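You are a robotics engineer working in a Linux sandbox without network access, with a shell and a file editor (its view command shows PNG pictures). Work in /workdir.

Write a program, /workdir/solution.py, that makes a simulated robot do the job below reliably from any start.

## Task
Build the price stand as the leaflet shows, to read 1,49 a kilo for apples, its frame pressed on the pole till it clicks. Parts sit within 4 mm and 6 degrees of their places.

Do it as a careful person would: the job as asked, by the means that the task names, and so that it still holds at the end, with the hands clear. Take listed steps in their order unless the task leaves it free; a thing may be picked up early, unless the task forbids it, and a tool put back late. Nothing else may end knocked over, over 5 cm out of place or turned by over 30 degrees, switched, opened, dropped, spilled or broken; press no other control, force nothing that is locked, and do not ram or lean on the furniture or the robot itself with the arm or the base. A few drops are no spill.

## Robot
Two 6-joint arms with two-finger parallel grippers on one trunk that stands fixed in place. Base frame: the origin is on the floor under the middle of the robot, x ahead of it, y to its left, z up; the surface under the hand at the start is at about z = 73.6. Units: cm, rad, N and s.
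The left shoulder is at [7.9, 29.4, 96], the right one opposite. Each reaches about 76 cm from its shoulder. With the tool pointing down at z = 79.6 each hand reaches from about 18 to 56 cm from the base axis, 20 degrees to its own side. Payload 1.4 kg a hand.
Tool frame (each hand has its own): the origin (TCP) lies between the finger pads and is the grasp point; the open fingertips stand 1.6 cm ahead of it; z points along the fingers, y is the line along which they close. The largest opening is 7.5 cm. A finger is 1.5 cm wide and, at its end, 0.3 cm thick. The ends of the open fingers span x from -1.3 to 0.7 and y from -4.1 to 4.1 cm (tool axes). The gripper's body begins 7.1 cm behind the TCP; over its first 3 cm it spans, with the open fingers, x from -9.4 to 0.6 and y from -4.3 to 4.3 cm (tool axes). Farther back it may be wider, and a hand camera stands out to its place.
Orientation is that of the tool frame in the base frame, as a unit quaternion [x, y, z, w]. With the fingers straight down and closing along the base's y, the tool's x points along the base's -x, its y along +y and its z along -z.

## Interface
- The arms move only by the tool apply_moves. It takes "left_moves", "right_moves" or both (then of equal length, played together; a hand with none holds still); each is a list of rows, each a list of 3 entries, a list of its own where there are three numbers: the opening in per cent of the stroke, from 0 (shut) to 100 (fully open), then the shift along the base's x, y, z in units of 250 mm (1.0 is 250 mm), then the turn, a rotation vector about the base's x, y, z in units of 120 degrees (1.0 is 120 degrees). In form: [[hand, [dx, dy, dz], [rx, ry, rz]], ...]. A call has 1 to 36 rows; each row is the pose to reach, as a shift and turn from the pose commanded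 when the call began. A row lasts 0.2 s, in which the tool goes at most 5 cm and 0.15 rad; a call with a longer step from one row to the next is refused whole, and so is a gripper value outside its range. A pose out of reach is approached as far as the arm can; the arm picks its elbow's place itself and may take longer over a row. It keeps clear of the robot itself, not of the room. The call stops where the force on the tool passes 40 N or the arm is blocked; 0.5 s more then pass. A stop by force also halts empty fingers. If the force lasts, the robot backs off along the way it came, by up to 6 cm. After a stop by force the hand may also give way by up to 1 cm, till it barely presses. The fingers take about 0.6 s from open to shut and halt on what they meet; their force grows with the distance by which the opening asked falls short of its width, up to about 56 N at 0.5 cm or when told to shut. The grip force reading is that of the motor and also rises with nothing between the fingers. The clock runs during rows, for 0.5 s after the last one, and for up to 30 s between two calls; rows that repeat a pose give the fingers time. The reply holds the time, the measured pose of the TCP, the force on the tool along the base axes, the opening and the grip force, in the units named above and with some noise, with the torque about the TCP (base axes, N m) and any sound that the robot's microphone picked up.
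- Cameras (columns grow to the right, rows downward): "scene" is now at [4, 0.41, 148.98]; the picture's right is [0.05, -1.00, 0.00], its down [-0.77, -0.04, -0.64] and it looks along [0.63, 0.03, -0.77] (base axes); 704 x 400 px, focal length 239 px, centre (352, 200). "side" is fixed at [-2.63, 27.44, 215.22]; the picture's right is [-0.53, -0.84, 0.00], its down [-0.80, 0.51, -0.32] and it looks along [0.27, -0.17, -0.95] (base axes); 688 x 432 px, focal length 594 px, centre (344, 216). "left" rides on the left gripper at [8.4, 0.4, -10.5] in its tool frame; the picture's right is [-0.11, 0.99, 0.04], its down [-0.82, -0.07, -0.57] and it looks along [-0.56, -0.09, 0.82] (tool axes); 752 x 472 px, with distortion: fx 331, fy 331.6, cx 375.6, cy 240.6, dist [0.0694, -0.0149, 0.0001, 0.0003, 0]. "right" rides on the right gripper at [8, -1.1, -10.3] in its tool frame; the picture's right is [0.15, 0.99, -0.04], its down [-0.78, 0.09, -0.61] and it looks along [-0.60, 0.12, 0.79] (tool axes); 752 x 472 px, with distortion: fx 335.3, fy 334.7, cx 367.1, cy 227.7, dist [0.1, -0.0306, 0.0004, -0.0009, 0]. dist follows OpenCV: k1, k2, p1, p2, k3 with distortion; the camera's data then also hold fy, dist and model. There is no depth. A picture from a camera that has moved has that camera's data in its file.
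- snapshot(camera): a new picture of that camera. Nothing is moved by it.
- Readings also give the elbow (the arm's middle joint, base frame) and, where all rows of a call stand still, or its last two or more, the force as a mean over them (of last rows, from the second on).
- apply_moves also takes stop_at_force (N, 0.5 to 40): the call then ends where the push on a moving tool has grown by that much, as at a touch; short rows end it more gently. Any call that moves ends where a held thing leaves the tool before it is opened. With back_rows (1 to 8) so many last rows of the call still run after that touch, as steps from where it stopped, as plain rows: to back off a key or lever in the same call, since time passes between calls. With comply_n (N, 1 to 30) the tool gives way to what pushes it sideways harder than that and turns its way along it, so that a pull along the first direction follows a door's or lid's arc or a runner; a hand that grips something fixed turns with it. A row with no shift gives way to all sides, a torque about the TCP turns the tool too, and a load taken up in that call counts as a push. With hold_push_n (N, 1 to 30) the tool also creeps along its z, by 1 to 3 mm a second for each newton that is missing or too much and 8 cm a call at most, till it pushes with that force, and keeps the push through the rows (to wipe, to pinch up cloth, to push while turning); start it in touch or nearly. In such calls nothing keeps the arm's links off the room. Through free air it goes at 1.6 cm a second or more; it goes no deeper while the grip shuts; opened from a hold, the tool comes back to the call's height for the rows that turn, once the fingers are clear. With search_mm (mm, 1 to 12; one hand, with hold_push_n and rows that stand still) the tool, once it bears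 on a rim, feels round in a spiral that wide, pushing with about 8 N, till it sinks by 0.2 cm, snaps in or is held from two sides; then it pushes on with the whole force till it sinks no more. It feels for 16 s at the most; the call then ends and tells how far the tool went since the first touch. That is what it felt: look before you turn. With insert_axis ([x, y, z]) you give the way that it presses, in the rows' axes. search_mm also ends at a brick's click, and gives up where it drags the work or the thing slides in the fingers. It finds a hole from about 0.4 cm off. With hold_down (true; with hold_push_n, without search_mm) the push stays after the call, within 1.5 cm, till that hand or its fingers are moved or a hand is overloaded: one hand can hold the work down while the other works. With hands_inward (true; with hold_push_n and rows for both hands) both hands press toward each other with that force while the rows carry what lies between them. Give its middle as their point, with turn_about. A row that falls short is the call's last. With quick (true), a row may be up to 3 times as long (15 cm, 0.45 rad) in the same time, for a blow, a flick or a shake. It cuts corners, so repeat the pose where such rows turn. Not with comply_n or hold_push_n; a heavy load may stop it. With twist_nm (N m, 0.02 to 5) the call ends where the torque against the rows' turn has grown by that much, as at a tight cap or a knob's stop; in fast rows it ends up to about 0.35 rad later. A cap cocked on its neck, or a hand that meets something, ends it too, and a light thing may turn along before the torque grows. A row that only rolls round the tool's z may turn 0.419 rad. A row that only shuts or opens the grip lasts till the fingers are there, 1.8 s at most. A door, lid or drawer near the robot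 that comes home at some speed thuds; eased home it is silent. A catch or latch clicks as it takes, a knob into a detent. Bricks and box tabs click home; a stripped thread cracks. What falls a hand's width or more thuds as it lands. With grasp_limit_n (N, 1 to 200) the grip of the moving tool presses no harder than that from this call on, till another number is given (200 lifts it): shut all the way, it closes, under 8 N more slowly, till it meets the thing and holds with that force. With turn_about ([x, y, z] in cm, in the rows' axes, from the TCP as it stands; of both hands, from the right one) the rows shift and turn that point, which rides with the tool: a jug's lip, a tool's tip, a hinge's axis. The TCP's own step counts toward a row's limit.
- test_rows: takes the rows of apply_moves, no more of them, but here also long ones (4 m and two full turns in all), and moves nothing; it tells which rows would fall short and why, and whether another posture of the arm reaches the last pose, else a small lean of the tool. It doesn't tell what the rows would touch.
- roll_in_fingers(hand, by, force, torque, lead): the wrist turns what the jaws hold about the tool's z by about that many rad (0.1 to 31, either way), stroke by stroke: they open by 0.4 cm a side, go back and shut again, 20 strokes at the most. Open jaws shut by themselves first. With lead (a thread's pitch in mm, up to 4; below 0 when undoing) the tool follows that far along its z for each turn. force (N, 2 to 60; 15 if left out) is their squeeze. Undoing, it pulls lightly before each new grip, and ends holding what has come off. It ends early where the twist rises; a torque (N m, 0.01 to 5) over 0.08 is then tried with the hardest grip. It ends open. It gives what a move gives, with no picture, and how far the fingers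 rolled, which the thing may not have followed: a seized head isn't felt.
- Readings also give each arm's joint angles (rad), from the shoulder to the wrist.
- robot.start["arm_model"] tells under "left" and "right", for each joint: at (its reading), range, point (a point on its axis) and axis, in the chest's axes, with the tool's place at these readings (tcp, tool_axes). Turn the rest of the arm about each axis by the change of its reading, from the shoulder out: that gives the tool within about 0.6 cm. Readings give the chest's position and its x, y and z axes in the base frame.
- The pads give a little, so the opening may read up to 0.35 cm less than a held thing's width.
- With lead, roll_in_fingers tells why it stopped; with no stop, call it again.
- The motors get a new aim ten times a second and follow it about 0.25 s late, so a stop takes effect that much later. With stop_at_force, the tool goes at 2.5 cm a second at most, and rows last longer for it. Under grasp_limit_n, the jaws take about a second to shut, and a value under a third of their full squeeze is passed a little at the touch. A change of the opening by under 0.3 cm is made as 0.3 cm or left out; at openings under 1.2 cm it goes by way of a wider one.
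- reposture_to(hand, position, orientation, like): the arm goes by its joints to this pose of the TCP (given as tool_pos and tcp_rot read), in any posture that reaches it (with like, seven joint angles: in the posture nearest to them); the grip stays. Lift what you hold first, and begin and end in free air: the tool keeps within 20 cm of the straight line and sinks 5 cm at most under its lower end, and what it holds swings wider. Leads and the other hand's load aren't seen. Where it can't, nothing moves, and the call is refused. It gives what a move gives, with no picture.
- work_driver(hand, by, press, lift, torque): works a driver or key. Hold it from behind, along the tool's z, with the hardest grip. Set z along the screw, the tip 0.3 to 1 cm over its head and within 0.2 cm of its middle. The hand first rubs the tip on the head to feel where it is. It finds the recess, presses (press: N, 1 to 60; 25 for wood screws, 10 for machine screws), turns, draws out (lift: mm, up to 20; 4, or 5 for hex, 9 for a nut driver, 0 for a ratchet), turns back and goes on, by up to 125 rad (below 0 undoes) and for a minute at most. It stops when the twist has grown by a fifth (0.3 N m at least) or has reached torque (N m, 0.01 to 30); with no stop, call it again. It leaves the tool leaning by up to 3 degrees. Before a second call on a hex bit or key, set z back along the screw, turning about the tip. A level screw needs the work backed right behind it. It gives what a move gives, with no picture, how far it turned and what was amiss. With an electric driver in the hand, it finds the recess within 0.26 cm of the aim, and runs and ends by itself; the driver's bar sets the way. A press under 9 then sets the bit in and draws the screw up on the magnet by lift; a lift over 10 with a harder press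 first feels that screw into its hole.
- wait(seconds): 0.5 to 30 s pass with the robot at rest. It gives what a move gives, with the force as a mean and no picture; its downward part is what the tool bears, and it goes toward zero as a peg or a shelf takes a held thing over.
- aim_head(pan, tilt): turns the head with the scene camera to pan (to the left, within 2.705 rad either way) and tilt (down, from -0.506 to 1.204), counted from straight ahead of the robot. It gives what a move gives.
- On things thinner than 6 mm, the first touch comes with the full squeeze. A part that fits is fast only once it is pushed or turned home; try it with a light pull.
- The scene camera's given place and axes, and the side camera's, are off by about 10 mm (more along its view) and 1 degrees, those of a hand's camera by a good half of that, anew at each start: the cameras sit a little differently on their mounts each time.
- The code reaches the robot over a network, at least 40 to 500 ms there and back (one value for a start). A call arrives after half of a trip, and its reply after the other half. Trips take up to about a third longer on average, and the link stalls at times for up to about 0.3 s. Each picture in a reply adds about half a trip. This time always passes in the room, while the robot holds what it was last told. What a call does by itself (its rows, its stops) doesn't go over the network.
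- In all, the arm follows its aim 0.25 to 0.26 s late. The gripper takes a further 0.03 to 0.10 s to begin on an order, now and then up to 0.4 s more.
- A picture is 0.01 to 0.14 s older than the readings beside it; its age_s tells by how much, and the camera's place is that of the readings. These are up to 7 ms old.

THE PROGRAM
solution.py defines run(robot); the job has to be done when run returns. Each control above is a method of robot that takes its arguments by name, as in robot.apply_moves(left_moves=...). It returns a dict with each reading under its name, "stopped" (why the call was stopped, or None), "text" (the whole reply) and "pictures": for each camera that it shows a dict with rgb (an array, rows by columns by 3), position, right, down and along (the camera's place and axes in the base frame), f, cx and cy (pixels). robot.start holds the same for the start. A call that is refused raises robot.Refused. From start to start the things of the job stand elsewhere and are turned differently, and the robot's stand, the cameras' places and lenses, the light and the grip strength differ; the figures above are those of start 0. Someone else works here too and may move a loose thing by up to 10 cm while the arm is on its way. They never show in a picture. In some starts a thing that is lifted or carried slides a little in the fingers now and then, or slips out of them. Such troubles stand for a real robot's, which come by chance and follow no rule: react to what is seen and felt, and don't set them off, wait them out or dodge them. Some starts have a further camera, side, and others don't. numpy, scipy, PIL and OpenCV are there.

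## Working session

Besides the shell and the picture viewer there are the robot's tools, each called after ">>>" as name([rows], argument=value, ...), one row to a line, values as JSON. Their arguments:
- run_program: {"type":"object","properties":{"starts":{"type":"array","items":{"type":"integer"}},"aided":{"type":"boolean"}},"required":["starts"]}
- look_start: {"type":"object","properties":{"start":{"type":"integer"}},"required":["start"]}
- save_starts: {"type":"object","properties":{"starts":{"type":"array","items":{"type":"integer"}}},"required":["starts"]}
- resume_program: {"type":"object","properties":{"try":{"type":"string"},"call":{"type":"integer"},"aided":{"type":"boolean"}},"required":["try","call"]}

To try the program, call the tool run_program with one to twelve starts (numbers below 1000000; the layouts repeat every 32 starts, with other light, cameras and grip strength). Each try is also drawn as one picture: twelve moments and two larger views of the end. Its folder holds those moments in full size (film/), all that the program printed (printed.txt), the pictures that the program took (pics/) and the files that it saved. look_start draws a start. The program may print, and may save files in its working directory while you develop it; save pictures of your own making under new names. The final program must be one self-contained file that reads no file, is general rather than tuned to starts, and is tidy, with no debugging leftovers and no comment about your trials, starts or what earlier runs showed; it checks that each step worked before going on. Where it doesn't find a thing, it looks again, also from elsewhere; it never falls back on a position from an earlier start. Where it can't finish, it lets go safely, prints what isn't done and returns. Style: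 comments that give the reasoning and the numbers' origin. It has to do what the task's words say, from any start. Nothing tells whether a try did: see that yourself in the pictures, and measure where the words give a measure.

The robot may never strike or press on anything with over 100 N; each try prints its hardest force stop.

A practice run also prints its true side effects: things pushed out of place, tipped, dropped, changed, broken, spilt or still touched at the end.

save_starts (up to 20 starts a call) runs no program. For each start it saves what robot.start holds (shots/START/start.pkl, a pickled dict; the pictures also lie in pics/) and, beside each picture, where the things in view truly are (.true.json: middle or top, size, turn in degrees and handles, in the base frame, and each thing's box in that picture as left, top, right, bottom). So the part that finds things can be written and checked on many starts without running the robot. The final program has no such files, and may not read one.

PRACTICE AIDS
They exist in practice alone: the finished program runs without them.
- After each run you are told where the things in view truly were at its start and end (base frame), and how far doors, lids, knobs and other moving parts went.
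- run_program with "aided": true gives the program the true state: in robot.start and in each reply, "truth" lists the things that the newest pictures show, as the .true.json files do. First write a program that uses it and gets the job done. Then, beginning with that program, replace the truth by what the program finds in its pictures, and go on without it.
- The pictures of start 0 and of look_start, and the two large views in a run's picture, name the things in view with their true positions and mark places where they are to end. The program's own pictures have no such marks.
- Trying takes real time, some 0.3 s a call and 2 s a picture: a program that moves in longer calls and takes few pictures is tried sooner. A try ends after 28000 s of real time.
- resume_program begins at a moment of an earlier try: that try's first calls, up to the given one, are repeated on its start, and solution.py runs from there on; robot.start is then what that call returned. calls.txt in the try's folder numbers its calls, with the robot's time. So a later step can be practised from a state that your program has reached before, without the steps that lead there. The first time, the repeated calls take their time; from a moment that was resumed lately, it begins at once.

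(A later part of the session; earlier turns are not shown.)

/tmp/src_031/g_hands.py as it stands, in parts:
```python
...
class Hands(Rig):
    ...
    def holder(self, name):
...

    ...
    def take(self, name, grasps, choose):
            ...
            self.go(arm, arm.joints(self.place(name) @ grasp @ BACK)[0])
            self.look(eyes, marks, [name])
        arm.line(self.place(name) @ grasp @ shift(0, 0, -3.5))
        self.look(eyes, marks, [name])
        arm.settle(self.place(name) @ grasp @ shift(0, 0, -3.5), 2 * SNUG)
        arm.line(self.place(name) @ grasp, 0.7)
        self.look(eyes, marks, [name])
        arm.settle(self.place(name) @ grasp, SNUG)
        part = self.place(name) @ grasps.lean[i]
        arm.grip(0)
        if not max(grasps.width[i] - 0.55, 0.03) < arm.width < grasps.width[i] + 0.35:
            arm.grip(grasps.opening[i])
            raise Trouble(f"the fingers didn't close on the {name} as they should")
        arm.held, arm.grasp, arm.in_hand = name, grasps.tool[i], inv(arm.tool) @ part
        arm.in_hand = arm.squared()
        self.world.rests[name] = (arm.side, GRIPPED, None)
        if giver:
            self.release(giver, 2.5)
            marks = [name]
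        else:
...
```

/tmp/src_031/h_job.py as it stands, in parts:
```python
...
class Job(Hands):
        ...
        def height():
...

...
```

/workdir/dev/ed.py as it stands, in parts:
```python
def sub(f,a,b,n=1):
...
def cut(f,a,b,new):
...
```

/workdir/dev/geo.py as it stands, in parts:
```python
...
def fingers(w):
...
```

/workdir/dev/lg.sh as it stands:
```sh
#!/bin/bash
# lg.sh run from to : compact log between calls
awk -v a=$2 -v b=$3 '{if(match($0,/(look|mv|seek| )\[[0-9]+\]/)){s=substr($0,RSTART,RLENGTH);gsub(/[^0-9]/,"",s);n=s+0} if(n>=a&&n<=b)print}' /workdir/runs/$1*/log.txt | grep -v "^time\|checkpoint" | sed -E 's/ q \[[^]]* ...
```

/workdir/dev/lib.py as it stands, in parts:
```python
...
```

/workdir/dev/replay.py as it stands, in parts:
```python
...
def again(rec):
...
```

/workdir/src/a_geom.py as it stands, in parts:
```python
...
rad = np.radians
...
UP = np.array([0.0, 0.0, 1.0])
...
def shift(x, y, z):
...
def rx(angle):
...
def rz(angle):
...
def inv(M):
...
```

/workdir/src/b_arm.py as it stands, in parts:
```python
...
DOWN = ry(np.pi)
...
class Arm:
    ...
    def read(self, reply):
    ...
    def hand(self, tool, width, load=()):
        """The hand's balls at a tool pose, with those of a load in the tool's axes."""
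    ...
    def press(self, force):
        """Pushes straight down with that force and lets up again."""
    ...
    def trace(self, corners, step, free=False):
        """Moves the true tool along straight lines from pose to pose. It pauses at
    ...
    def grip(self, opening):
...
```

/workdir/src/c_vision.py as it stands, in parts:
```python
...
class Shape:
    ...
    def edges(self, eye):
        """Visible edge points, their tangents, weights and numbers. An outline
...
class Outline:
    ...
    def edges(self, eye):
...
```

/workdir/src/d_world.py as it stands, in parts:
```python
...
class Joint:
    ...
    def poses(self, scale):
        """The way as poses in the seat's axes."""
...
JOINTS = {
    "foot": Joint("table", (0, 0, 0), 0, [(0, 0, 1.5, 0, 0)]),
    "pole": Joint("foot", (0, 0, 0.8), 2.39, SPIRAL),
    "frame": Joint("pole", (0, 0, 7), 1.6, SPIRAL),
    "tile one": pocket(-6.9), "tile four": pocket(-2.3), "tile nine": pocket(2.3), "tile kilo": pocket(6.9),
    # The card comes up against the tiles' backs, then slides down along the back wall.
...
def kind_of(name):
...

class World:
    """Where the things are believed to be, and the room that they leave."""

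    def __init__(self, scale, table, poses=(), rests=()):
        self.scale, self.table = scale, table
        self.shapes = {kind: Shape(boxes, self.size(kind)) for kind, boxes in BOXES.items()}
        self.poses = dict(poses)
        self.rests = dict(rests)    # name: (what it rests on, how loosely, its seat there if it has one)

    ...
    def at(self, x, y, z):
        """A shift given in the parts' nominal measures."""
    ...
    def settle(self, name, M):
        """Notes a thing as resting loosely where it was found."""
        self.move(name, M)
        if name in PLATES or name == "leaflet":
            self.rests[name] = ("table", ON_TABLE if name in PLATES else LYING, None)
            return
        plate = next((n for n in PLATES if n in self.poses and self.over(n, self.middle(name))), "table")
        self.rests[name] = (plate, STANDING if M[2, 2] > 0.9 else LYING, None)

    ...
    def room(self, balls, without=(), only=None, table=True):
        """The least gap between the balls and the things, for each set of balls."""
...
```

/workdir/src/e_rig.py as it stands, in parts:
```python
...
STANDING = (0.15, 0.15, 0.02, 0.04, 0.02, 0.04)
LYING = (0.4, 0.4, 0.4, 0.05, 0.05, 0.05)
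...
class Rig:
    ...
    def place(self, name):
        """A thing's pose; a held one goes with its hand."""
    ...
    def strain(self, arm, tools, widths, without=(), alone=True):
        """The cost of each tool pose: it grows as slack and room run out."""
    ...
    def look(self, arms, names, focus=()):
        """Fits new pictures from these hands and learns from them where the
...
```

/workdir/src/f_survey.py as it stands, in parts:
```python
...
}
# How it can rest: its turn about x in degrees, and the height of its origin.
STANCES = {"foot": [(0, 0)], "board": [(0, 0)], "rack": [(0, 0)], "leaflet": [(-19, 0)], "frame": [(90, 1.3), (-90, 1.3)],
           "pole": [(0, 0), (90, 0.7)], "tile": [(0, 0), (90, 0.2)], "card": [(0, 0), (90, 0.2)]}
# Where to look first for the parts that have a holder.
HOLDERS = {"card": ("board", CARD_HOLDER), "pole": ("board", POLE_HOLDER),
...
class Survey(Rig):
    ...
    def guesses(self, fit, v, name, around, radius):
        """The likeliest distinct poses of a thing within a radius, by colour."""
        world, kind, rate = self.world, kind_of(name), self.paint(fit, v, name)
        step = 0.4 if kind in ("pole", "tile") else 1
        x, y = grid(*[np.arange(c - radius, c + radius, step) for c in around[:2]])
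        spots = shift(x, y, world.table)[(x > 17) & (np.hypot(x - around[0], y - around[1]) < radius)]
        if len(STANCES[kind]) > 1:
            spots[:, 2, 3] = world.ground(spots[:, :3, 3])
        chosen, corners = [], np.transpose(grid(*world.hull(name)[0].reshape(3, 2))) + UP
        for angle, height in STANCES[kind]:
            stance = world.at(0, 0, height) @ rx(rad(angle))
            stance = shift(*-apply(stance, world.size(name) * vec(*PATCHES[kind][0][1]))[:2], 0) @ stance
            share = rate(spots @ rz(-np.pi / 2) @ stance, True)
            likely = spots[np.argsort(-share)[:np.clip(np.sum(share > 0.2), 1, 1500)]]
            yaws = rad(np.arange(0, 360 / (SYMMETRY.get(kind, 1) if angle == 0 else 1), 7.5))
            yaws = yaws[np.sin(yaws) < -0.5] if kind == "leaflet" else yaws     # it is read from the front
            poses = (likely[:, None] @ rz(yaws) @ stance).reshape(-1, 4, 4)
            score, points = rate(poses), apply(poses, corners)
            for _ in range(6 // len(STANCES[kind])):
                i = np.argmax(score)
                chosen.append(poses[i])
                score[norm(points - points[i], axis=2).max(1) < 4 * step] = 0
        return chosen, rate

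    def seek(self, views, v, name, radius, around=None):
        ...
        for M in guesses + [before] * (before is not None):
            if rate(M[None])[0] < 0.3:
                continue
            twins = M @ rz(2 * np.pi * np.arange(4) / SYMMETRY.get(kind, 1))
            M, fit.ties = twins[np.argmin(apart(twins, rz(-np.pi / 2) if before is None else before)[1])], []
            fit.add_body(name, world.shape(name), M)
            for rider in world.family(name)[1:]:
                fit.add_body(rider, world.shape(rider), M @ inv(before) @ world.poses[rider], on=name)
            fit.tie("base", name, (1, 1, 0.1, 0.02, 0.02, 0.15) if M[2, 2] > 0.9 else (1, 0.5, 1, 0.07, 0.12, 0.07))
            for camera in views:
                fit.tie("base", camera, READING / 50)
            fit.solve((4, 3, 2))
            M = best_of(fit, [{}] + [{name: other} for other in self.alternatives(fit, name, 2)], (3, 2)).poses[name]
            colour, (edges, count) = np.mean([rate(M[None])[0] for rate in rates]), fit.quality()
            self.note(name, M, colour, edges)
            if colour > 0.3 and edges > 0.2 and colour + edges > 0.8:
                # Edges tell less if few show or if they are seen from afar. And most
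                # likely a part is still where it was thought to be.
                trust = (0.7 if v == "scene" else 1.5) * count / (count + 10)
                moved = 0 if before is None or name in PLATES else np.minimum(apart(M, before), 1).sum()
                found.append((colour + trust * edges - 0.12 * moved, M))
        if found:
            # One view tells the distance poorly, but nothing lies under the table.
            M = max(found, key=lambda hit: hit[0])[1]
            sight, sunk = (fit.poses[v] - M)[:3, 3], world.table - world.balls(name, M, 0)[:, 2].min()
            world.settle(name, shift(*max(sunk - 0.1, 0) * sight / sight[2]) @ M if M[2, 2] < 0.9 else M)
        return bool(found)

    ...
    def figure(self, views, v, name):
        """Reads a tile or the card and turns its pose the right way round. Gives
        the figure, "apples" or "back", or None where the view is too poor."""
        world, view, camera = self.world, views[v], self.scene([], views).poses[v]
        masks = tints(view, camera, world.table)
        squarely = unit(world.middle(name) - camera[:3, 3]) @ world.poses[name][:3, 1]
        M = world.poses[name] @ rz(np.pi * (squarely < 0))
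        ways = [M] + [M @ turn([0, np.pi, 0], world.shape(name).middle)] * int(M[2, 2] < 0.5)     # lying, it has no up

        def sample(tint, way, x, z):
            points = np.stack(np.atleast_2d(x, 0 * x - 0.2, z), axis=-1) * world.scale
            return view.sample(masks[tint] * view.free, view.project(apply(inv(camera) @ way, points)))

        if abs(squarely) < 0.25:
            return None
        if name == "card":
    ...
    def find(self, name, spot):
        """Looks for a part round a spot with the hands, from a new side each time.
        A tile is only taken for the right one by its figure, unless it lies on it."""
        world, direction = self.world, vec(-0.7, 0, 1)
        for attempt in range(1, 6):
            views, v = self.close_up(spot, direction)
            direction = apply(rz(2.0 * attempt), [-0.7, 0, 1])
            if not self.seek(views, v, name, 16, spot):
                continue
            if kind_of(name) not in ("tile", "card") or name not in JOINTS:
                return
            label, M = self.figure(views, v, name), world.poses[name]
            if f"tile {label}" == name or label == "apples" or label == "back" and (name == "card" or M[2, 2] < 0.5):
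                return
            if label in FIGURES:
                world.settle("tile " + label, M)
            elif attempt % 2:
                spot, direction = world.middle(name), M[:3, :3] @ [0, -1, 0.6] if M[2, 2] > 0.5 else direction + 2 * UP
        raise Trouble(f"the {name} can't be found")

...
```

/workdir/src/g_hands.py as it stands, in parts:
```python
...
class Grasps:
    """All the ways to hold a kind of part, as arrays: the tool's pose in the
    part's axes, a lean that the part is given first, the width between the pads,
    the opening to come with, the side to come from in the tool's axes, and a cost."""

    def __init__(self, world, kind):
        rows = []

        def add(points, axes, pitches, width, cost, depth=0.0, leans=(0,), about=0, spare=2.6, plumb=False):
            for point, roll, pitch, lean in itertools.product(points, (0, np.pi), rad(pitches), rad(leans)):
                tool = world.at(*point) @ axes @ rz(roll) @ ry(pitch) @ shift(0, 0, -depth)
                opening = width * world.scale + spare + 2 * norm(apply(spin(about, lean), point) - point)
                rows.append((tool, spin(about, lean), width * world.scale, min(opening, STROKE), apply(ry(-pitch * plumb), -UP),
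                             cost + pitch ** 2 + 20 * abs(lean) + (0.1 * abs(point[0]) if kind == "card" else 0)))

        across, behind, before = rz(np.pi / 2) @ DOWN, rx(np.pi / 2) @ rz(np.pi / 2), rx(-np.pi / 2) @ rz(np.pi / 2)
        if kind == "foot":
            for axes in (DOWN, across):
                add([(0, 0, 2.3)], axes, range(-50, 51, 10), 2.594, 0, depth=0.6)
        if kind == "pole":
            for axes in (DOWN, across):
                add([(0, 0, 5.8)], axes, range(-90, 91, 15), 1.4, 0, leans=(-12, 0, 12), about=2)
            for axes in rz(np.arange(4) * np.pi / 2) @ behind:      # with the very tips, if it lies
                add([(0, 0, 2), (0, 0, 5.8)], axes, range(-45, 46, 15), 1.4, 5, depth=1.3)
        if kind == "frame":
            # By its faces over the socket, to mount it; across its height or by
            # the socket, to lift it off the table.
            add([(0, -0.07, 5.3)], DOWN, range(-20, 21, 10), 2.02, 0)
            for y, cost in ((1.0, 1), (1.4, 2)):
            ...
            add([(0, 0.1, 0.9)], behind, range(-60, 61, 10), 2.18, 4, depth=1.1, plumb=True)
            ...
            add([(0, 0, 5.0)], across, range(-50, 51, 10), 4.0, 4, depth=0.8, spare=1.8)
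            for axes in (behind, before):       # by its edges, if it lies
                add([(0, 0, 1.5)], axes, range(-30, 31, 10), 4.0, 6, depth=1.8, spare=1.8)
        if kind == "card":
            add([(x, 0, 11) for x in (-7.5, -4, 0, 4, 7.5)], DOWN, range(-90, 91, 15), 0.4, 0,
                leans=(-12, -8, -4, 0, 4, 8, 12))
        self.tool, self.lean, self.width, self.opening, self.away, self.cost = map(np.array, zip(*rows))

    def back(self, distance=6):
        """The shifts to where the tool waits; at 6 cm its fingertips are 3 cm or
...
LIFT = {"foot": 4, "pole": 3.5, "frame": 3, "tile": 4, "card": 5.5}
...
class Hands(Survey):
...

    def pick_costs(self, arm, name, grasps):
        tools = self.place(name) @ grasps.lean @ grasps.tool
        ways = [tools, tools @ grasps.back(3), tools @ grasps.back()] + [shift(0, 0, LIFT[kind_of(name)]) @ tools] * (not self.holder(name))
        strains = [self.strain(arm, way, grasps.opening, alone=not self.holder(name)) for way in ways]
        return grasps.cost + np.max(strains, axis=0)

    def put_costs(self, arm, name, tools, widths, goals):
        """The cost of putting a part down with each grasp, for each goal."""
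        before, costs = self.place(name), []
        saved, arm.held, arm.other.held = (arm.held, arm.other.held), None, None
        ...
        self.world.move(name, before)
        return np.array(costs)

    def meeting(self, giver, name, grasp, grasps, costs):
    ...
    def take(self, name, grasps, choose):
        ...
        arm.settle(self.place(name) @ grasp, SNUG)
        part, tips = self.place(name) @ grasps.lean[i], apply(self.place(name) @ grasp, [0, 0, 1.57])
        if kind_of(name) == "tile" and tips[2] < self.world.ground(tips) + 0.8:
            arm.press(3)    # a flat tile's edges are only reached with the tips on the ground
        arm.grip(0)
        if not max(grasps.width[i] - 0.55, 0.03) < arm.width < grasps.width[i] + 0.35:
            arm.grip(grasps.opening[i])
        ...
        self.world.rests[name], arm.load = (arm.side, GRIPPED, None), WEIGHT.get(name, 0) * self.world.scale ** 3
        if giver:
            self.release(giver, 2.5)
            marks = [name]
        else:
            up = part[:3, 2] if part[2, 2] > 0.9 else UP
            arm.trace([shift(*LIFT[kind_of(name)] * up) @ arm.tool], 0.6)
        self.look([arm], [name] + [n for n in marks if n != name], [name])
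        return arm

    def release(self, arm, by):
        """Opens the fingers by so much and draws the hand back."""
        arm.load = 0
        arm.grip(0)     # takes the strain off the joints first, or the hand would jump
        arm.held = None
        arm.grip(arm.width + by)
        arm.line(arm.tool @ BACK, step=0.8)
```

View /workdir/pics/m1.png

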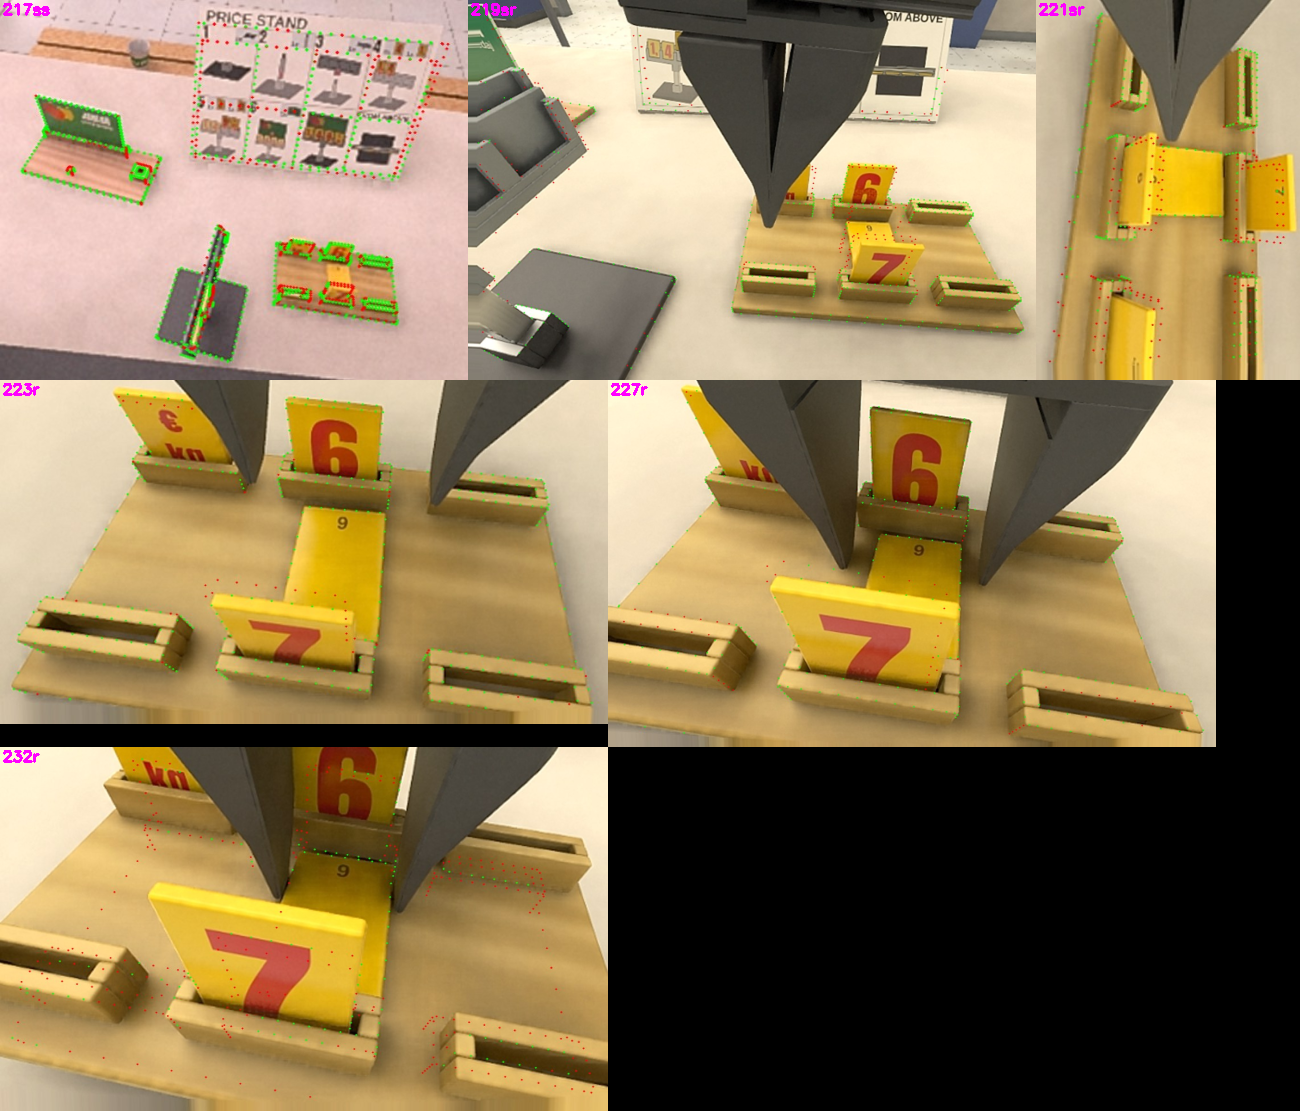

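View /workdir/pics/m.png

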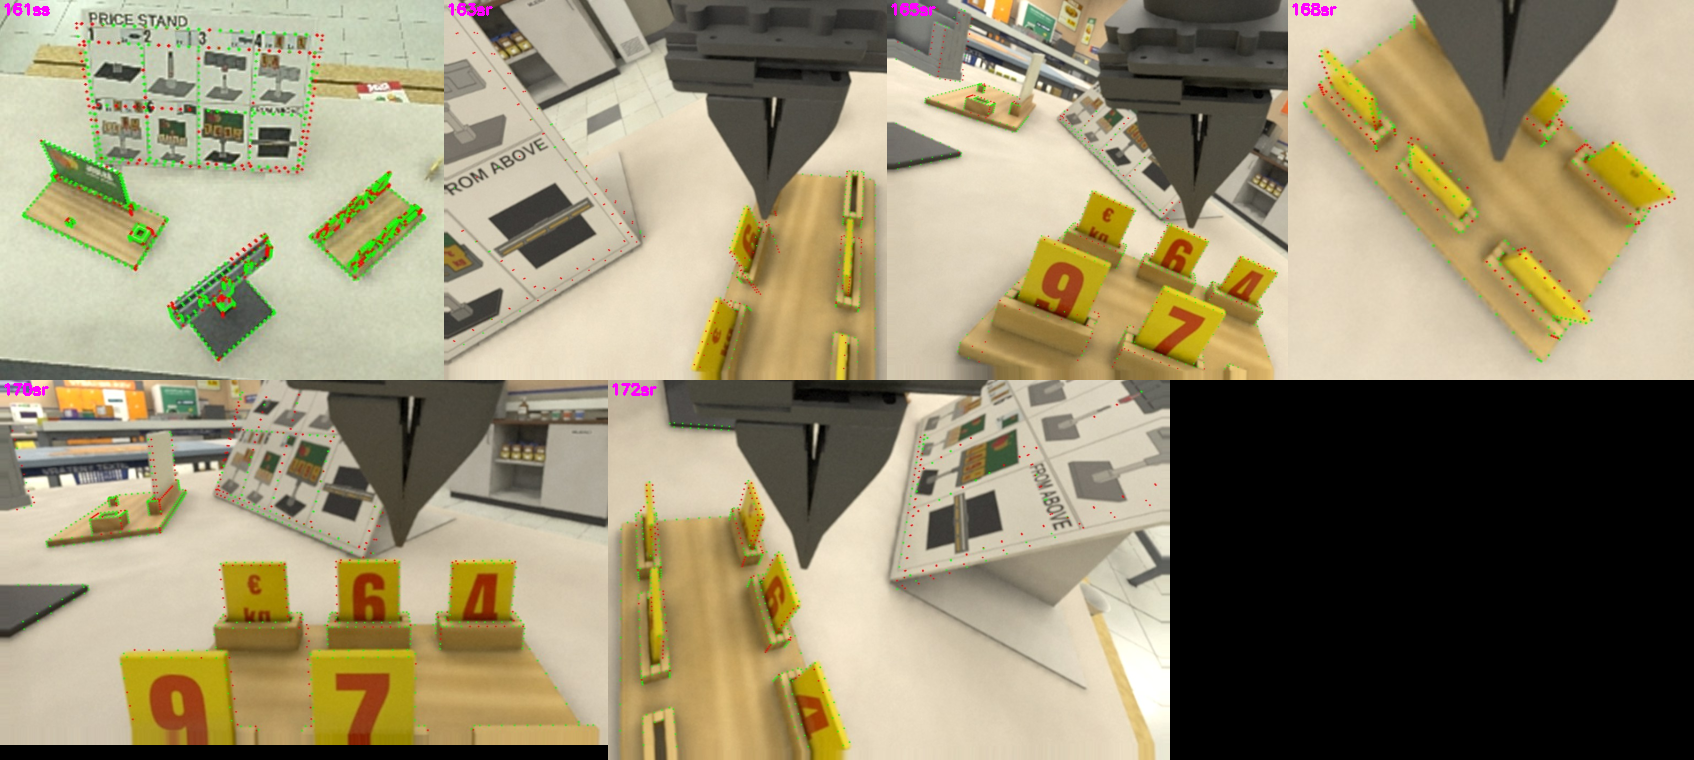

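```bash
cd /workdir; cat dev/ed.py; cat dev/feas2.py; cat dev/x_8.py; for r in 222 223; do dev/lg.sh 041_start$r 0 999 150 | grep -A60 "DROP: tile" | grep "seek.*tile\|figure\|look\|press" | head -8; done
```

```text
def sub(f,a,b,n=1):
    s=open('/workdir/src/'+f).read();assert a in s,(f,a);open('/workdir/src/'+f,'w').write(s.replace(a,b) if n==0 else s.replace(a,b,n))
def cut(f,a,b,new):
    "replace from the start of a up to (not including) b"
    s=open('/workdir/src/'+f).read();i=s.index(a);j=s.index(b,i+1) if b else len(s);open('/workdir/src/'+f,'w').write(s[:i]+new+s[j:])
def app(f,t): open('/workdir/src/'+f,'a').write(t)
exec(open('dev/lib.py').read())
for s,n,si in [(s,'card',0) for s in(4,6,17,21,26,30,12,25)]+[(12,'tile four',1),(12,'tile kilo',1),(23,'tile nine',1),(23,'tile kilo',1),(23,'tile four',1)]:
    st=start(s);g=Rig(Fake(st));T=truth(s);w=g.world=truth_world(T,SC[s]);a=g.arms[si]
    for b in g.arms: b.q=PARKED[b.side]
    M=w.poses[n];out=f'{s:2d} {n} {M[:2,3]} yaw {np.degrees(yaw_of(M)):.0f} r={norm(M[:2,3]-SHOULDER[a.side][:2]):.1f} '
    x,roll,p=grid([-8,-6,-4,0,4,6,8] if n=='card' else [-1,0,1],[0,np.pi],rad(np.arange(-90,91,10)))
    for t in(0,3,6,9,12,16,20):
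        sg=np.sign(M[0,1])
        G=rx(-sg*rad(t))@w.at(x,0*x,0*x+(11.7 if n=='card' else 5.8))@DOWN@rz(roll)@ry(p)
        q,e=a.joints(M@G);e=e-1e-3*abs(p);i=np.argmax(e)
        out+=f'| {t}: {e[i]:.1f} x{x[i]:.0f} p{np.degrees(p[i]):.0f} '
    print(out)
for s in(11,12,14,16,24,8,22,3,27):
    T=truth(s);print(s,[(k,T[k]['centre'],T[k]['yaw'],T[k]['tilt']) for k in('price frame','parts board','leaflet') if k in T])
def square(sign):
    return [(sign * x, sign * x, z, share, 0) for x, z, share in
            ((-0.4, 0.6, 1), (-0.4, -0.45, 1), (0.7, -0.55, 1), (0.4, -0.9, 0), (0, -1.1, 0))]
def run(robot):
    g=checkpoint(robot,'033*/state_pole.pkl');w=g.world;name='pole';arm=g.holder(name);arm.lag=np.array([-LAG,LAG])
    t=np.linspace(0,1,19)
    spiral=[(0,0,.5,0,0),(0,0,-.25,0,0)]+[(r*np.cos(a),r*np.sin(a),z,0,0) for r,a,z in zip(.2+.4*t,6*np.pi*t,-.3-.35*t)]+[(0,0,-.7,0,0),(0,0,-1.1,0,0)]
    J=dict(tilt=Joint("foot",(0,0,.8),2.39,tilt=(-.18,.18),way=square(1)),spiral=Joint("foot",(0,0,.8),2.39,way=spiral))
    J['tilt'].corner=vec(.7,.7,0)
    S=g.seats(name);seat=S[np.argmin(apart(w.poses['foot']@S,g.place('pole'))[1])];marks=['foot','pole']
    tool=lambda M:w.poses['foot']@seat@M@inv(arm.in_hand)
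    eyes=g.onlookers(arm,name,w.poses['foot']@seat)
    def rel():
        g.look(eyes,marks,[name]);return deg(twist(inv(w.poses['foot']@seat)@g.place('pole')))
    rel()
    for k in ['spiral','tilt']*4:
        way=J[k].poses(w.scale)
        arm.line(tool(shift(0,0,.3)@way[0]),.5);rel()
        arm.settle(tool(way[0]),vec(0.12, 0.12, 0.35, 0.025, 0.025, 0.015),arm.in_hand)
        arm.trace([tool(M) for M in way[1:]],.2);o=rel();print('RES',k,o,w.poses['foot'][:2,3])
        arm.trace([shift(0,0,3.5-o[2])@arm.tool],.4)
 seek[145] tile one scene True 0.4s table
 look[147] r S[0.7] foot:0.0 board:0.0 rack:0.7 dr[-0.2 0.2 -0.3 -0.9 0.1 0.2]
 seek[147] tile one right True 0.5s table
 figure tile one right back
 look[149] r S[0.8] one:0.8 dr[-0.1 0.0 -0.1 -0.7 -0.3 -0.0] d_tile one[-0.0 -0.1 -0.1 0.2 -0.2 -1.3]
 look[151] r S[0.8] one:0.8 dr[0.0 -0.0 0.0 0.0 -0.1 -0.0] d_tile one[0.0 0.0 0.1 1.9 -0.2 -0.0]
 look[154] r S[0.8] one:0.8 dr[-0.0 0. 0.0 0.0 0.0 -0.] d_tile one[-0. 0.0 -0.1 -1.3 -0.0 0.2]
 seek[151] tile one scene True 0.4s table
 look[153] r S[0.6] foot:0.0 board:0.0 rack:0.6 dr[-0.0 0.0 0.2 -0.9 -0.2 0.1]
 seek[153] tile one right True 1.4s table
 figure tile one right one
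 look[155] r S[0.8] one:0.8 dr[0.2 0.2 -0.0 0.4 -0.0 -0.0] d_tile one[-0.0 -0.0 -0.1 0.9 -0.4 -1.3]
 look[157] r S[0.8] one:0.8 dr[0.0 0.0 0.0 -0.0 0.0 -0.0] d_tile one[-0.0 -0.0 -0.0 0.0 0.0 -0.1]
 look[160] r S[0.8] one:0.8 dr[-0.0 -0.0 0.0 0.0 0. 0.0] d_tile one[0.1 -0.0 0.0 -0.0 0.0 0.0]
 look[164] r S[0.8] one:0.8 dr[0. 0. 0. -0. 0. -0.] d_tile one[0.0 -0.0 -0.0 -0.2 0.3 -0.3]
```

```bash
cd /workdir; cat src/c_vision.py
```

```text
# ------------------------------------------------------------- edge fitting

class Shape:
    """A rigid thing made of boxes (x0, x1, y0, y1, z0, z1, rounding), with
    points along the edges that the boxes really form together."""

    def __init__(self, boxes, scale=1.0, step=0.4):
        boxes = np.array(boxes, float) * scale
        self.lo, self.hi = boxes[:, 0:6:2], boxes[:, 1:6:2]
        eye, found = np.eye(3), []
        for k, (lo, hi) in enumerate(zip(self.lo, self.hi)):
            for a in range(3):
                b, c = (a + 1) % 3, (a + 2) % 3
                length = hi[a] - lo[a]
                # Long edges are sampled thinly, so that short ones count too.
                n = int(np.ceil(min(length / step, 2.2 * np.sqrt(length / step))))
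                for sb, sc in ((-1, -1), (-1, 1), (1, -1), (1, 1)):
                    u = np.tile((1 + sb * eye[b] + sc * eye[c]) / 2, (n, 1))
                    u[:, a] = (np.arange(n) + 0.5) / n
                    found.append(np.c_[np.full(n, k), u,
                                       np.tile(np.r_[eye[a], sb * eye[b], sc * eye[c]], (n, 1))])
        found = np.vstack(found)
        k, u = found[:, 0].astype(int), found[:, 1:4]
        points = self.lo[k] + u * (self.hi[k] - self.lo[k])
        n1, n2 = found[:, 7:10], found[:, 10:13]
        # An outer edge has solid in one of the four quadrants round it only.
        keep = ~np.any([self.holds(points + 0.02 * (i * n1 + j * n2))
                        for i, j in ((1, 1), (1, -1), (-1, 1))], axis=0)
        self.box, self.u = k[keep], u[keep]
        self.points, self.tangents = points[keep], found[keep, 4:7]
        self.n1, self.n2, self.round = n1[keep], n2[keep], boxes[k[keep], 6]
        self.middle = (self.lo.min(0) + self.hi.max(0)) / 2

    def holds(self, points):
        p = points[:, None]
        return np.any(np.all((p > self.lo) & (p < self.hi), axis=2), axis=1)

    def hides(self, eye, points, margin=0.0):
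        """Which of the points lie behind the boxes, seen from the eye."""
        ray = points - eye
        ray = np.where(np.abs(ray) < 1e-9, 1e-9, ray)[:, None]
        a, b = (self.lo - margin - eye) / ray, (self.hi + margin - eye) / ray
        enter, leave = np.minimum(a, b).max(2), np.maximum(a, b).min(2)
        return np.any((enter < leave) & (enter < 1) & (leave > 0), axis=1)

    def edges(self, eye):
        """Visible edge points, their tangents, weights and numbers. An outline
        lies where the line of sight grazes the rounding; a crease between two
        visible faces is fainter and counts less."""
        sight = eye - self.points
        sight /= norm(sight, axis=1)[:, None]
        f1, f2 = np.sum(sight * self.n1, 1), np.sum(sight * self.n2, 1)
        outline = (f1 > 0) != (f2 > 0)
        both = self.n1 + self.n2
        out = np.abs(f2)[:, None] * self.n1 + np.abs(f1)[:, None] * self.n2
        out = np.where(outline[:, None], out, both)
        out /= np.maximum(norm(out, axis=1), 1e-9)[:, None]
        points = self.points + self.round[:, None] * (out - both)
        i = np.flatnonzero(outline | (np.minimum(f1, f2) > 0.12))
        i = i[~self.hides(eye, self.points[i] + 0.01 * both[i])]
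        weight = np.where(outline[i], 1.0, np.where(self.round[i] > 0.1, 0.1, 0.5))
        return points[i], self.tangents[i], weight, i


class Outline:
    """Polylines in space that are always in plain view."""

    def __init__(self, lines, step=0.15):
        parts = []
        for line in lines:
            for a, b in zip(line, line[1:]):
                n = int(np.clip(norm(b - a) / step, 2, 14))
                t = (np.arange(n)[:, None] + 1) / (n + 1)
                parts.append(np.c_[a + t * (b - a), np.tile(unit(b - a), (n, 1))])
        self.points, self.tangents = np.hsplit(np.vstack(parts), 2)
        self.middle = self.points.mean(0)

    def hides(self, eye, points, margin=0.0):
        return np.zeros(len(points), bool)

    def edges(self, eye):
        return self.points, self.tangents, np.ones(len(self.points)), np.arange(len(self.points))


class Solid:
    """The convex hull of some corners; it only hides things."""

    def __init__(self, corners):
        self.planes = ConvexHull(corners).equations

    def hides(self, eye, points, margin=0.0):
        outside, closing = self.planes @ np.r_[eye, 1] - margin, (eye - points) @ self.planes[:, :3].T
        t = outside / np.where(np.abs(closing) < 1e-9, 1e-9, closing)
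        return np.where(closing > -1e-9, t, 0).max(1).clip(0) < np.where(closing > -1e-9, 1, t).min(1).clip(None, 1)


class Balls:
    """Balls (x, y, z, radius); they only hide things."""

    def __init__(self, balls):
        self.balls = np.asarray(balls, float)

    def hides(self, eye, points, margin=0.0):
        ray, to = points - eye, self.balls[:, :3] - eye
        t = np.clip(ray @ to.T / np.sum(ray ** 2, axis=1)[:, None], 0, 1)
        return np.any(norm(t[..., None] * ray[:, None] - to, axis=2) < self.balls[:, 3] + margin, axis=1)


class View:
    """A picture freed of distortion, with its gradients."""

    def __init__(self, picture):
        self.focal = vec(picture["f"], picture.get("fy", picture["f"]))
        self.centre = vec(picture["cx"], picture["cy"])
        self.rgb = np.ascontiguousarray(picture["rgb"])
        self.height, self.width = self.rgb.shape[:2]
        self.free = np.zeros((self.height, self.width), np.uint8)
        self.free[3:-3, 3:-3] = 1
        if "dist" in picture:
            K = np.eye(3)
            K[[0, 1], [0, 1]], K[:2, 2] = self.focal, self.centre
            maps = cv2.initUndistortRectifyMap(K, np.asarray(picture["dist"], float), None, K,
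                                               (self.width, self.height), cv2.CV_32FC1)
            self.rgb = cv2.remap(self.rgb, *maps, cv2.INTER_CUBIC, borderMode=cv2.BORDER_REPLICATE)
            self.free = cv2.remap(self.free, *maps, cv2.INTER_NEAREST)
        # Gradients are taken relative to the local brightness, so that edges on
        # dark parts count, whatever the exposure.
        image = cv2.GaussianBlur(self.rgb.astype(np.float32), (0, 0), 0.6)
        level = cv2.GaussianBlur(image.mean(2), (0, 0), 5)[..., None] + 0.25 * image.mean()
        self.gx = cv2.Sobel(image, cv2.CV_32F, 1, 0) / (8 * level)
        self.gy = cv2.Sobel(image, cv2.CV_32F, 0, 1) / (8 * level)
        self.maps = {}

    def project(self, points):
        """Pixels of points given in the camera's axes."""
        return points[..., :2] / np.maximum(points[..., 2:], 0.5) * self.focal + self.centre

    def rays(self, pixels):
        flat = (np.asarray(pixels, float) - self.centre) / self.focal
        return np.concatenate([flat, np.ones_like(flat[..., :1])], axis=-1)

    def usable(self, pixels):
        x = np.clip(np.round(pixels[..., 0]), 0, self.width - 1).astype(int)
        y = np.clip(np.round(pixels[..., 1]), 0, self.height - 1).astype(int)
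        return self.free[y, x] > 0

    def sample(self, image, pixels):
        pixels = pixels.astype(np.float32)
        return cv2.remap(image, pixels[..., 0], pixels[..., 1], cv2.INTER_LINEAR)

    def profile(self, pixels, normals, reach):
        """Edge strength along each normal, in half pixels out to the reach."""
        steps = np.arange(-2 * reach - 1, 2 * reach + 2) / 2
        along = np.c_[-normals[:, 1], normals[:, 0]]
        line = pixels[:, None] + steps[None, :, None] * normals[:, None]
        gx, gy = (sum(self.sample(g, line + k * along[:, None]) for k in (-1.5, 0, 1.5)) / 3
                  for g in (self.gx, self.gy))
        nx, ny = normals[:, 0, None, None], normals[:, 1, None, None]
        across, askew = norm(gx * nx + gy * ny, axis=2), norm(gy * nx - gx * ny, axis=2)
        return steps, np.maximum(across - askew, 0) * self.usable(line)

    def edge_maps(self, spread):
        """For 12 directions, how well an edge within `spread` px matches."""
        if spread not in self.maps:
            gx, gy = (cv2.GaussianBlur(g, (0, 0), 0.8) for g in (self.gx, self.gy))
            xx, xy, yy = (gx * gx).sum(2), (gx * gy).sum(2), (gy * gy).sum(2)
            size, angle = np.sqrt(xx + yy), np.arctan2(2 * xy, xx - yy) / 2
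            good = size ** 2 / (size ** 2 + (2 * EDGE) ** 2) * self.free
            maps = []
            for k in range(12):
                m = good * np.exp(-(wrap(angle - k * np.pi / 12, np.pi) / 0.25) ** 2)
                m = cv2.dilate(m.astype(np.float32), np.ones((spread | 1, spread | 1), np.uint8))
                m = cv2.GaussianBlur(m, (0, 0), spread / 2)
                maps.append(np.where(self.free > 0, m, 0.2).astype(np.float32))
            self.maps[spread] = np.stack(maps)
        return self.maps[spread]


EDGE = 0.025    # relative gradient of a faint but real edge; grain stays under half of it


class Fit:
    """Least squares over the poses of cameras and things. Edges seen in the
    pictures and soft ties between poses (what the readings say) pull on them."""

    def __init__(self):
        self.poses = {"base": np.eye(4)}
        self.views, self.bodies, self.ties, self.blocks = {}, {}, [], []
        self.found = {}

    def add_view(self, name, view, M):
        self.views[name], self.poses[name] = view, M

    def add_body(self, name, shape, M, on=None, views=None):
        """A thing to look for. With `on` it rides rigidly on that other pose."""
        self.bodies[name] = (shape, on or name, inv(self.poses[on]) @ M if on else np.eye(4), views)
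        if not on:
            self.poses[name] = M

    def add_block(self, shape, M, margin, on="base", views=None):
        """A thing that only hides others."""
        self.blocks.append((shape, on, inv(self.poses[on]) @ M, margin, views))

    def tie(self, a, b, sigma, relative=None, at=None):
        """Holds b near its pose relative to a: sigma is three lengths and three
        angles, in b's axes or in those of the pose `at` that rides on b."""
        relative = inv(self.poses[a]) @ self.poses[b] if relative is None else relative
        weight = np.diag(1 / np.asarray(sigma, float))
        self.ties.append((a, b, inv(relative), weight if at is None else weight @ adjoint(inv(at))))

    def place(self, name):
        if name in self.bodies:
            return self.poses[self.bodies[name][1]] @ self.bodies[name][2]
        return self.poses[name]

    def visible(self, v, name, M=None):
        """Edge points of a body in a view: in its carrier's and the camera's
        axes, pixels, normals, weights and numbers."""
        view, camera = self.views[v], self.poses[v]
        shape, _, offset, _ = self.bodies[name]
        M = self.place(name) if M is None else M
        points, tangents, weight, index = shape.edges(apply(inv(M), camera[:3, 3]))
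        seen = inv(camera) @ M
        local = apply(seen, points)
        pixels = view.project(local)
        step = view.project(local + 0.05 * tangents @ seen[:3, :3].T) - pixels
        length = norm(step, axis=1)
        # An edge that points almost at the camera has no direction in the picture.
        keep = view.usable(pixels) & (local[:, 2] > 2) & (length * local[:, 2] > 0.0125 * view.focal[0])
        others = [(b[0], self.place(n), 0.04) for n, b in self.bodies.items()
                  if n != name and (b[3] is None or v in b[3])]
        others += [(b[0], self.poses[b[1]] @ b[2], b[3]) for b in self.blocks if b[4] is None or v in b[4]]
        for other, at, margin in others:
            i = np.flatnonzero(keep)
            into = inv(at)
            keep[i] = ~other.hides(apply(into, camera[:3, 3]), apply(into @ M, points[i]), margin)
        normals = np.c_[-step[:, 1], step[:, 0]] / np.maximum(length, 1e-9)[:, None]
        return [x[keep] for x in (apply(offset, points), local, pixels, normals, weight, index)]

    def rate(self, name, poses, spread=3):
        """How well a body's edges match at each of many poses that show it from
        much the same side as its present one."""
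        shape, _, offset, views = self.bodies[name]
        hits, total = np.zeros(len(poses)), 8
        for v in views or self.views:
            view = self.views[v]
            points, _, _, _, weight, index = self.visible(v, name)
            every = len(points) // 120 + 1
            points, weight, index = apply(inv(offset), points[::every]), weight[::every], index[::every]
            seen = inv(self.poses[v]) @ poses
            pixels = view.project(apply(seen, points))
            step = view.project(apply(seen, points + 0.05 * shape.tangents[index])) - pixels
            k = np.round(np.arctan2(step[..., 0], -step[..., 1]) * 12 / np.pi).astype(int) % 12
            x, y = np.moveaxis(np.clip(pixels + 0.5, 0, [view.width - 1, view.height - 1]).astype(int), -1, 0)
            hits, total = hits + view.edge_maps(spread)[k, y, x] @ weight, total + weight.sum()
        return hits / total

    def match(self, reach):
        """Pairs each visible edge point with the likeliest edge on its normal."""
        self.found = {}
        for v, view in self.views.items():
            for name, (_, _, _, views) in self.bodies.items():
                if views is not None and v not in views:
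                    continue
                points, _, pixels, normals, weight, index = self.visible(v, name)
                if not len(points):
                    continue
                steps, s = view.profile(pixels, normals, reach)
                peak = (s[:, 1:-1] >= s[:, :-2]) & (s[:, 1:-1] > s[:, 2:]) & (s[:, 1:-1] > 0.4 * EDGE)
                good = s[:, 1:-1] / (s[:, 1:-1] + 2 * EDGE)
                k = np.argmax(peak * good * np.exp(-(steps[1:-1] / reach) ** 2), axis=1)
                i = np.arange(len(k))
                a, b, c = s[i, k], s[i, k + 1], s[i, k + 2]
                offset = steps[k + 1] + np.clip((a - c) / np.minimum(a - 2 * b + c, -1e-9), -1, 1) / 4
                strength = peak[i, k] * b ** 2 / (b ** 2 + EDGE ** 2)
                self.found[v, name] = dict(points=points, normals=normals, weight=weight, index=index,
                                           target=pixels + offset[:, None] * normals,
                                           strength=strength, miss=-offset)

    def solve(self, reaches=(6, 4, 3, 2, 2)):
        names = [n for n in self.poses if n != "base"]
        slot = {n: slice(6 * i, 6 * i + 6) for i, n in enumerate(names)}
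        for reach in reaches:
            self.match(reach)
            for soft in (reach / 2, reach / 3, reach / 4):
                H, g = 1e-6 * np.eye(6 * len(names)), np.zeros(6 * len(names))
                for residual, jacobians in self.terms(soft):
                    jacobians = [(slot[n], J) for n, J in jacobians if n in slot]
                    for i, Ji in jacobians:
                        g[i] += Ji.T @ residual
                        for j, Jj in jacobians:
                            H[i, j] += Ji.T @ Jj
                step = -np.linalg.solve(H, g)
                for n in names:
                    self.poses[n] = self.poses[n] @ untwist(step[slot[n]])
        return self

    def terms(self, soft):
        for a, b, back, weight in self.ties:
            relative = inv(self.poses[a]) @ self.poses[b]
            yield weight @ twist(back @ relative), [(b, weight), (a, -weight @ adjoint(inv(relative)))]
        for (v, name), m in self.found.items():
            view, carrier = self.views[v], self.bodies[name][1]
            seen = inv(self.poses[v]) @ self.poses[carrier]
            local = apply(seen, m["points"])
            m["miss"] = np.sum((view.project(local) - m["target"]) * m["normals"], axis=1)
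            # Neighbouring points err alike, so each counts as if 1 px uncertain.
            w = np.sqrt(m["weight"] * m["strength"]) / (1 + (m["miss"] / (1.5 * soft)) ** 2)
            z = np.maximum(local[:, 2:], 0.5)
            d = m["normals"] * view.focal / z
            d = np.c_[d, -np.sum(d * local[:, :2], axis=1) / z[:, 0]] * w[:, None]
            e = d @ seen[:3, :3]
            yield w * m["miss"], [(v, -np.c_[d, np.cross(local, d)]),
                                  (carrier, np.c_[e, np.cross(m["points"], e)])]

    def quality(self, name=None, view=None):
        """Share of the visible edge points that have an edge within about a
        pixel, and their weighted number."""
        ms = [m for (v, n), m in self.found.items() if name in (None, n) and view in (None, v)]
        total = sum(m["weight"].sum() for m in ms)
        hits = sum(np.sum(m["weight"] * m["strength"] * np.exp(-m["miss"] ** 2)) for m in ms)
        return hits / max(total, 8), total


def search(fit, v, names, doubt, rng, best):
    """Coarse search for the camera's true pose. It is swung at random round what
    it sees, each such try is slid across the picture, and the slide becomes a turn."""
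    view, camera, hits = fit.views[v], fit.poses[v], []
    seen = [fit.visible(v, n) for n in names]
    local, normals, weight = (np.concatenate([s[k] for s in seen]) for k in (1, 3, 4))
    if len(local) < 8:
        return []
    every, reach = len(local) // 150 + 1, int(10 + 40 * doubt)
    local, normals, weight = local[::every], normals[::every], weight[::every]
    k = np.round(np.arctan2(normals[:, 1], normals[:, 0]) * 12 / np.pi).astype(int) % 12
    maps, slides, middle = view.edge_maps(5), np.arange(-reach, reach + 1, 2), local.mean(0)
    for size in np.linspace(0, 1.3, int(20 + 80 * doubt)) ** 0.5:
        x = size * doubt * rng.normal(size=4)
        change = shift(*0.7 * x[3] * unit(middle)) @ turn(0.04 * x[:3], middle)
        pixels = view.project(apply(inv(change), local))
        # A turn of the camera moves the picture's rim farther than its middle.
        gain = 1 + view.rays(pixels)[:, :2] ** 2
        x = np.clip(pixels[:, :1] + gain[:, :1] * slides + 0.5, 0, view.width - 1).astype(int)
        y = np.clip(pixels[:, 1:] + gain[:, 1:] * slides + 0.5, 0, view.height - 1).astype(int)
        score = np.tensordot(weight / weight.sum(), maps[k[:, None, None], y[:, :, None], x[:, None, :]], 1)
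        score -= 0.05 * (slides[:, None] ** 2 + slides ** 2) / reach ** 2
        i, j = np.unravel_index(score.argmax(), score.shape)
        hits.append((score[i, j], camera @ change @ turn([slides[i] / view.focal[1], -slides[j] / view.focal[0], 0])))
    return [M for _, M in sorted(hits, key=lambda hit: -hit[0])[:best]]


def best_of(fit, starts, reaches=(6, 4, 3, 2), names=(None,), view=None):
    """Solves the fit from several sets of first guesses and keeps the best: each
    named thing counts alike, with the matches that it has beyond chance."""
    origin, results = dict(fit.poses), []
    for guess in starts:
        fit.poses = {**origin, **guess}
        fit.solve(reaches)
        strain = sum(r @ r for (r, _), _ in zip(fit.terms(1), fit.ties))
        results.append(([fit.quality(n, view) for n in names], strain, fit.poses))
    qualities, strains, poses = zip(*results)
    share, count = np.transpose(qualities)
    matches = (share - 0.3) * count / (count.max(1, keepdims=True) + 8)
    fit.poses = poses[np.argmax(matches.mean(0) - 0.003 * np.array(strains))]
    return fit.solve((2, 2))
```

```bash
cd /workdir; cp -r src dev/src_041; python3 - <<'E'
exec(open('dev/ed.py').read())
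f='g_hands.py'
cut(f,'    """All the ways to hold','    def __init__(self, world, kind)','''    """All the ways to hold a kind of part, as arrays: the tool's pose in the
    part's axes, a lean that the part is given first, the width between the pads,
    the opening to come with, the side to come from in the tool's axes, whether the
    fingertips go down to the ground, and a cost."""

''')
sub(f,"spare=2.6, plumb=False):","spare=2.6, plumb=False, low=False):")
sub(f,"""                             cost + pitch ** 2""","""                             low, cost + pitch ** 2""")
sub(f,"add([(0, 0, 2), (0, 0, 5.8)], axes, range(-45, 46, 15), 1.4, 5, depth=1.3)","add([(0, 0, 1.5), (0, 0, 4.5), (0, 0, 6)], axes, range(-45, 46, 15), 1.4, 5, depth=1, spare=1.8, low=True)")
cut(f,"            for axes in (behind, before):       # by its edges","        if kind == \"card\":","""            # If it has fallen: by its faces from the side, or flat by its edges.
            add([(0, 0, 1.5)], DOWN, (-110, -90, -70, 70, 90, 110), 0.4, 4, depth=1.5)
            for axes in (behind, before):
                add([(0, 0, 1.5), (0, 0, 2.7)], axes, range(-40, 41, 10), 4.0, 6, depth=1.5, spare=1.4, low=True)
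""")
sub(f,"self.tool, self.lean, self.width, self.opening, self.away, self.cost = map(np.array, zip(*rows))",
"""self.tool, self.lean, self.width, self.opening, self.away, self.low, self.cost = map(np.array, zip(*rows))
        self.lift = LIFT[kind] + 2.5 * self.low""")
cut(f,"    def pick_costs","    def put_costs",'''    def pick_costs(self, arm, name, grasps):
        """The cost of taking a part with each grasp. Nothing else may lie between the fingers."""
        tools, alone = shift(0, 0, 0.8 * grasps.low) @ self.place(name) @ grasps.lean @ grasps.tool, not self.holder(name)
        ways = [tools, tools @ grasps.back(3), tools @ grasps.back()] + [shift(0, 0, grasps.lift) @ tools] * alone
        strains = [self.strain(arm, way, grasps.opening, alone=alone) for way in ways]
        shut = self.world.room(arm.hand(tools, grasps.width)[:, 7:], without=[name])
        return np.where(shut > 0, grasps.cost + np.max(strains, axis=0), np.inf)

''')
sub(f,'''        """The cost of putting a part down with each grasp, for each goal."""''','''        """The cost of putting a part down with each grasp, for each goal. A tile is
        only firm enough for that when held from its top."""''')
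sub(f,"        return np.array(costs)\n",'        return np.where((kind_of(name) == "tile") & (tools[:, 2, 2] > -0.645), np.inf, costs)\n')
cut(f,"        part, tips = self.place(name)","        arm.grip(0)\n        if not max","""        part = self.place(name) @ grasps.lean[i]
        if grasps.low[i] and not giver:
            arm.press(3)
""")
cut(f,"        if giver:\n            self.release(giver","    def release",'''        if giver:
            self.release(giver, 2.5)
            self.look([arm], [name], [name])
        else:
            self.lift(arm, marks, grasps.lift[i] * (UP if lying(part) else part[:3, 2]))
        return arm

    def lift(self, arm, marks, way):
        """Lifts a grasped part. If it doesn't come up alone, it is set down again."""
        name, before = arm.held, arm.tool
        arm.trace([shift(*way) @ before], 0.6)
        try:
            self.look([arm], [name] + [n for n in marks if n != name], [name])
        except Trouble:
            arm.trace([before], 0.6)
            self.world.settle(name, self.place(name))
            self.release(arm, 2)
            raise
        if kind_of(name) == "tile" and lying(self.place(name)):     # only now is its top plain to see
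            self.figure({arm.side: arm.view}, arm.side, name)
            change = inv(arm.tool @ arm.in_hand) @ self.world.poses[name]
            arm.in_hand, arm.grasp = arm.in_hand @ change, inv(change) @ arm.grasp

''')
f='d_world.py'
sub(f,"class World:",'''def lying(M):
    return M[2, 2] < 0.9


class World:''')
sub(f,"STANDING if M[2, 2] > 0.9 else LYING","LYING if lying(M) else STANDING")
f='f_survey.py'
cut(f,"# How it can rest","# Where to look first",'''# How it can rest: its turns about x and its own z in degrees, and its origin's height.
STANCES = {"foot": [(0, 0, 0)], "board": [(0, 0, 0)], "rack": [(0, 0, 0)], "leaflet": [(-19, 0, 0)],
           "frame": [(90, 0, 1.3), (-90, 0, 1.3)], "pole": [(0, 0, 0), (90, 0, 0.7)],
           "tile": [(0, 0, 0), (90, 0, 0.2)], "card": [(0, 0, 0), (90, 0, 0.2)]}
# A tile that was dropped may also lean on a slot's wall or stand on its side.
FALLEN = [(65, 0, 0.2), (90, 32, 1.2), (90, 90, 2)]
''')
sub(f,"""        for angle, height in STANCES[kind]:
            stance = world.at(0, 0, height) @ rx(rad(angle))""","""        for angle, roll, height in STANCES[kind] + FALLEN * (kind == "tile" and name in JOINTS):
            stance = world.at(0, 0, height) @ rx(rad(angle)) @ rz(rad(roll))""")
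sub(f,"(1, 1, 0.1, 0.02, 0.02, 0.15) if M[2, 2] > 0.9 else (1, 0.5, 1, 0.07, 0.12, 0.07))","(1, 0.5, 1, 0.07, 0.12, 0.07) if lying(M) else (1, 1, 0.1, 0.02, 0.02, 0.15))")
sub(f,"@ M if M[2, 2] < 0.9 else M)","@ M if lying(M) else M)")
sub(f,"* int(M[2, 2] < 0.5) ","* int(lying(M)) ")
sub(f,'(name == "card" or M[2, 2] < 0.5)','(name == "card" or lying(M))')
sub(f,"M[:3, :3] @ [0, -1, 0.6] if M[2, 2] > 0.5 else direction + 2 * UP","0.6 * UP - M[:3, 1] if abs(M[2, 1]) < 0.6 else direction + 2 * UP")
E
grep -n "50, 51" src/g_hands.py
```

```text
24:                add([(0, 0, 2.3)], axes, range(-50, 51, 10), 2.594, 0, depth=0.6)
35:                add([(x, y, 4.7) for x in (-7, -5.5, 5.5, 7)], rx(np.pi / 2), range(-50, 51, 10), 5.4, cost, spare=1.7)
42:            add([(0, 0, 5.0)], across, range(-50, 51, 10), 4.0, 4, depth=0.8, spare=1.8)
```

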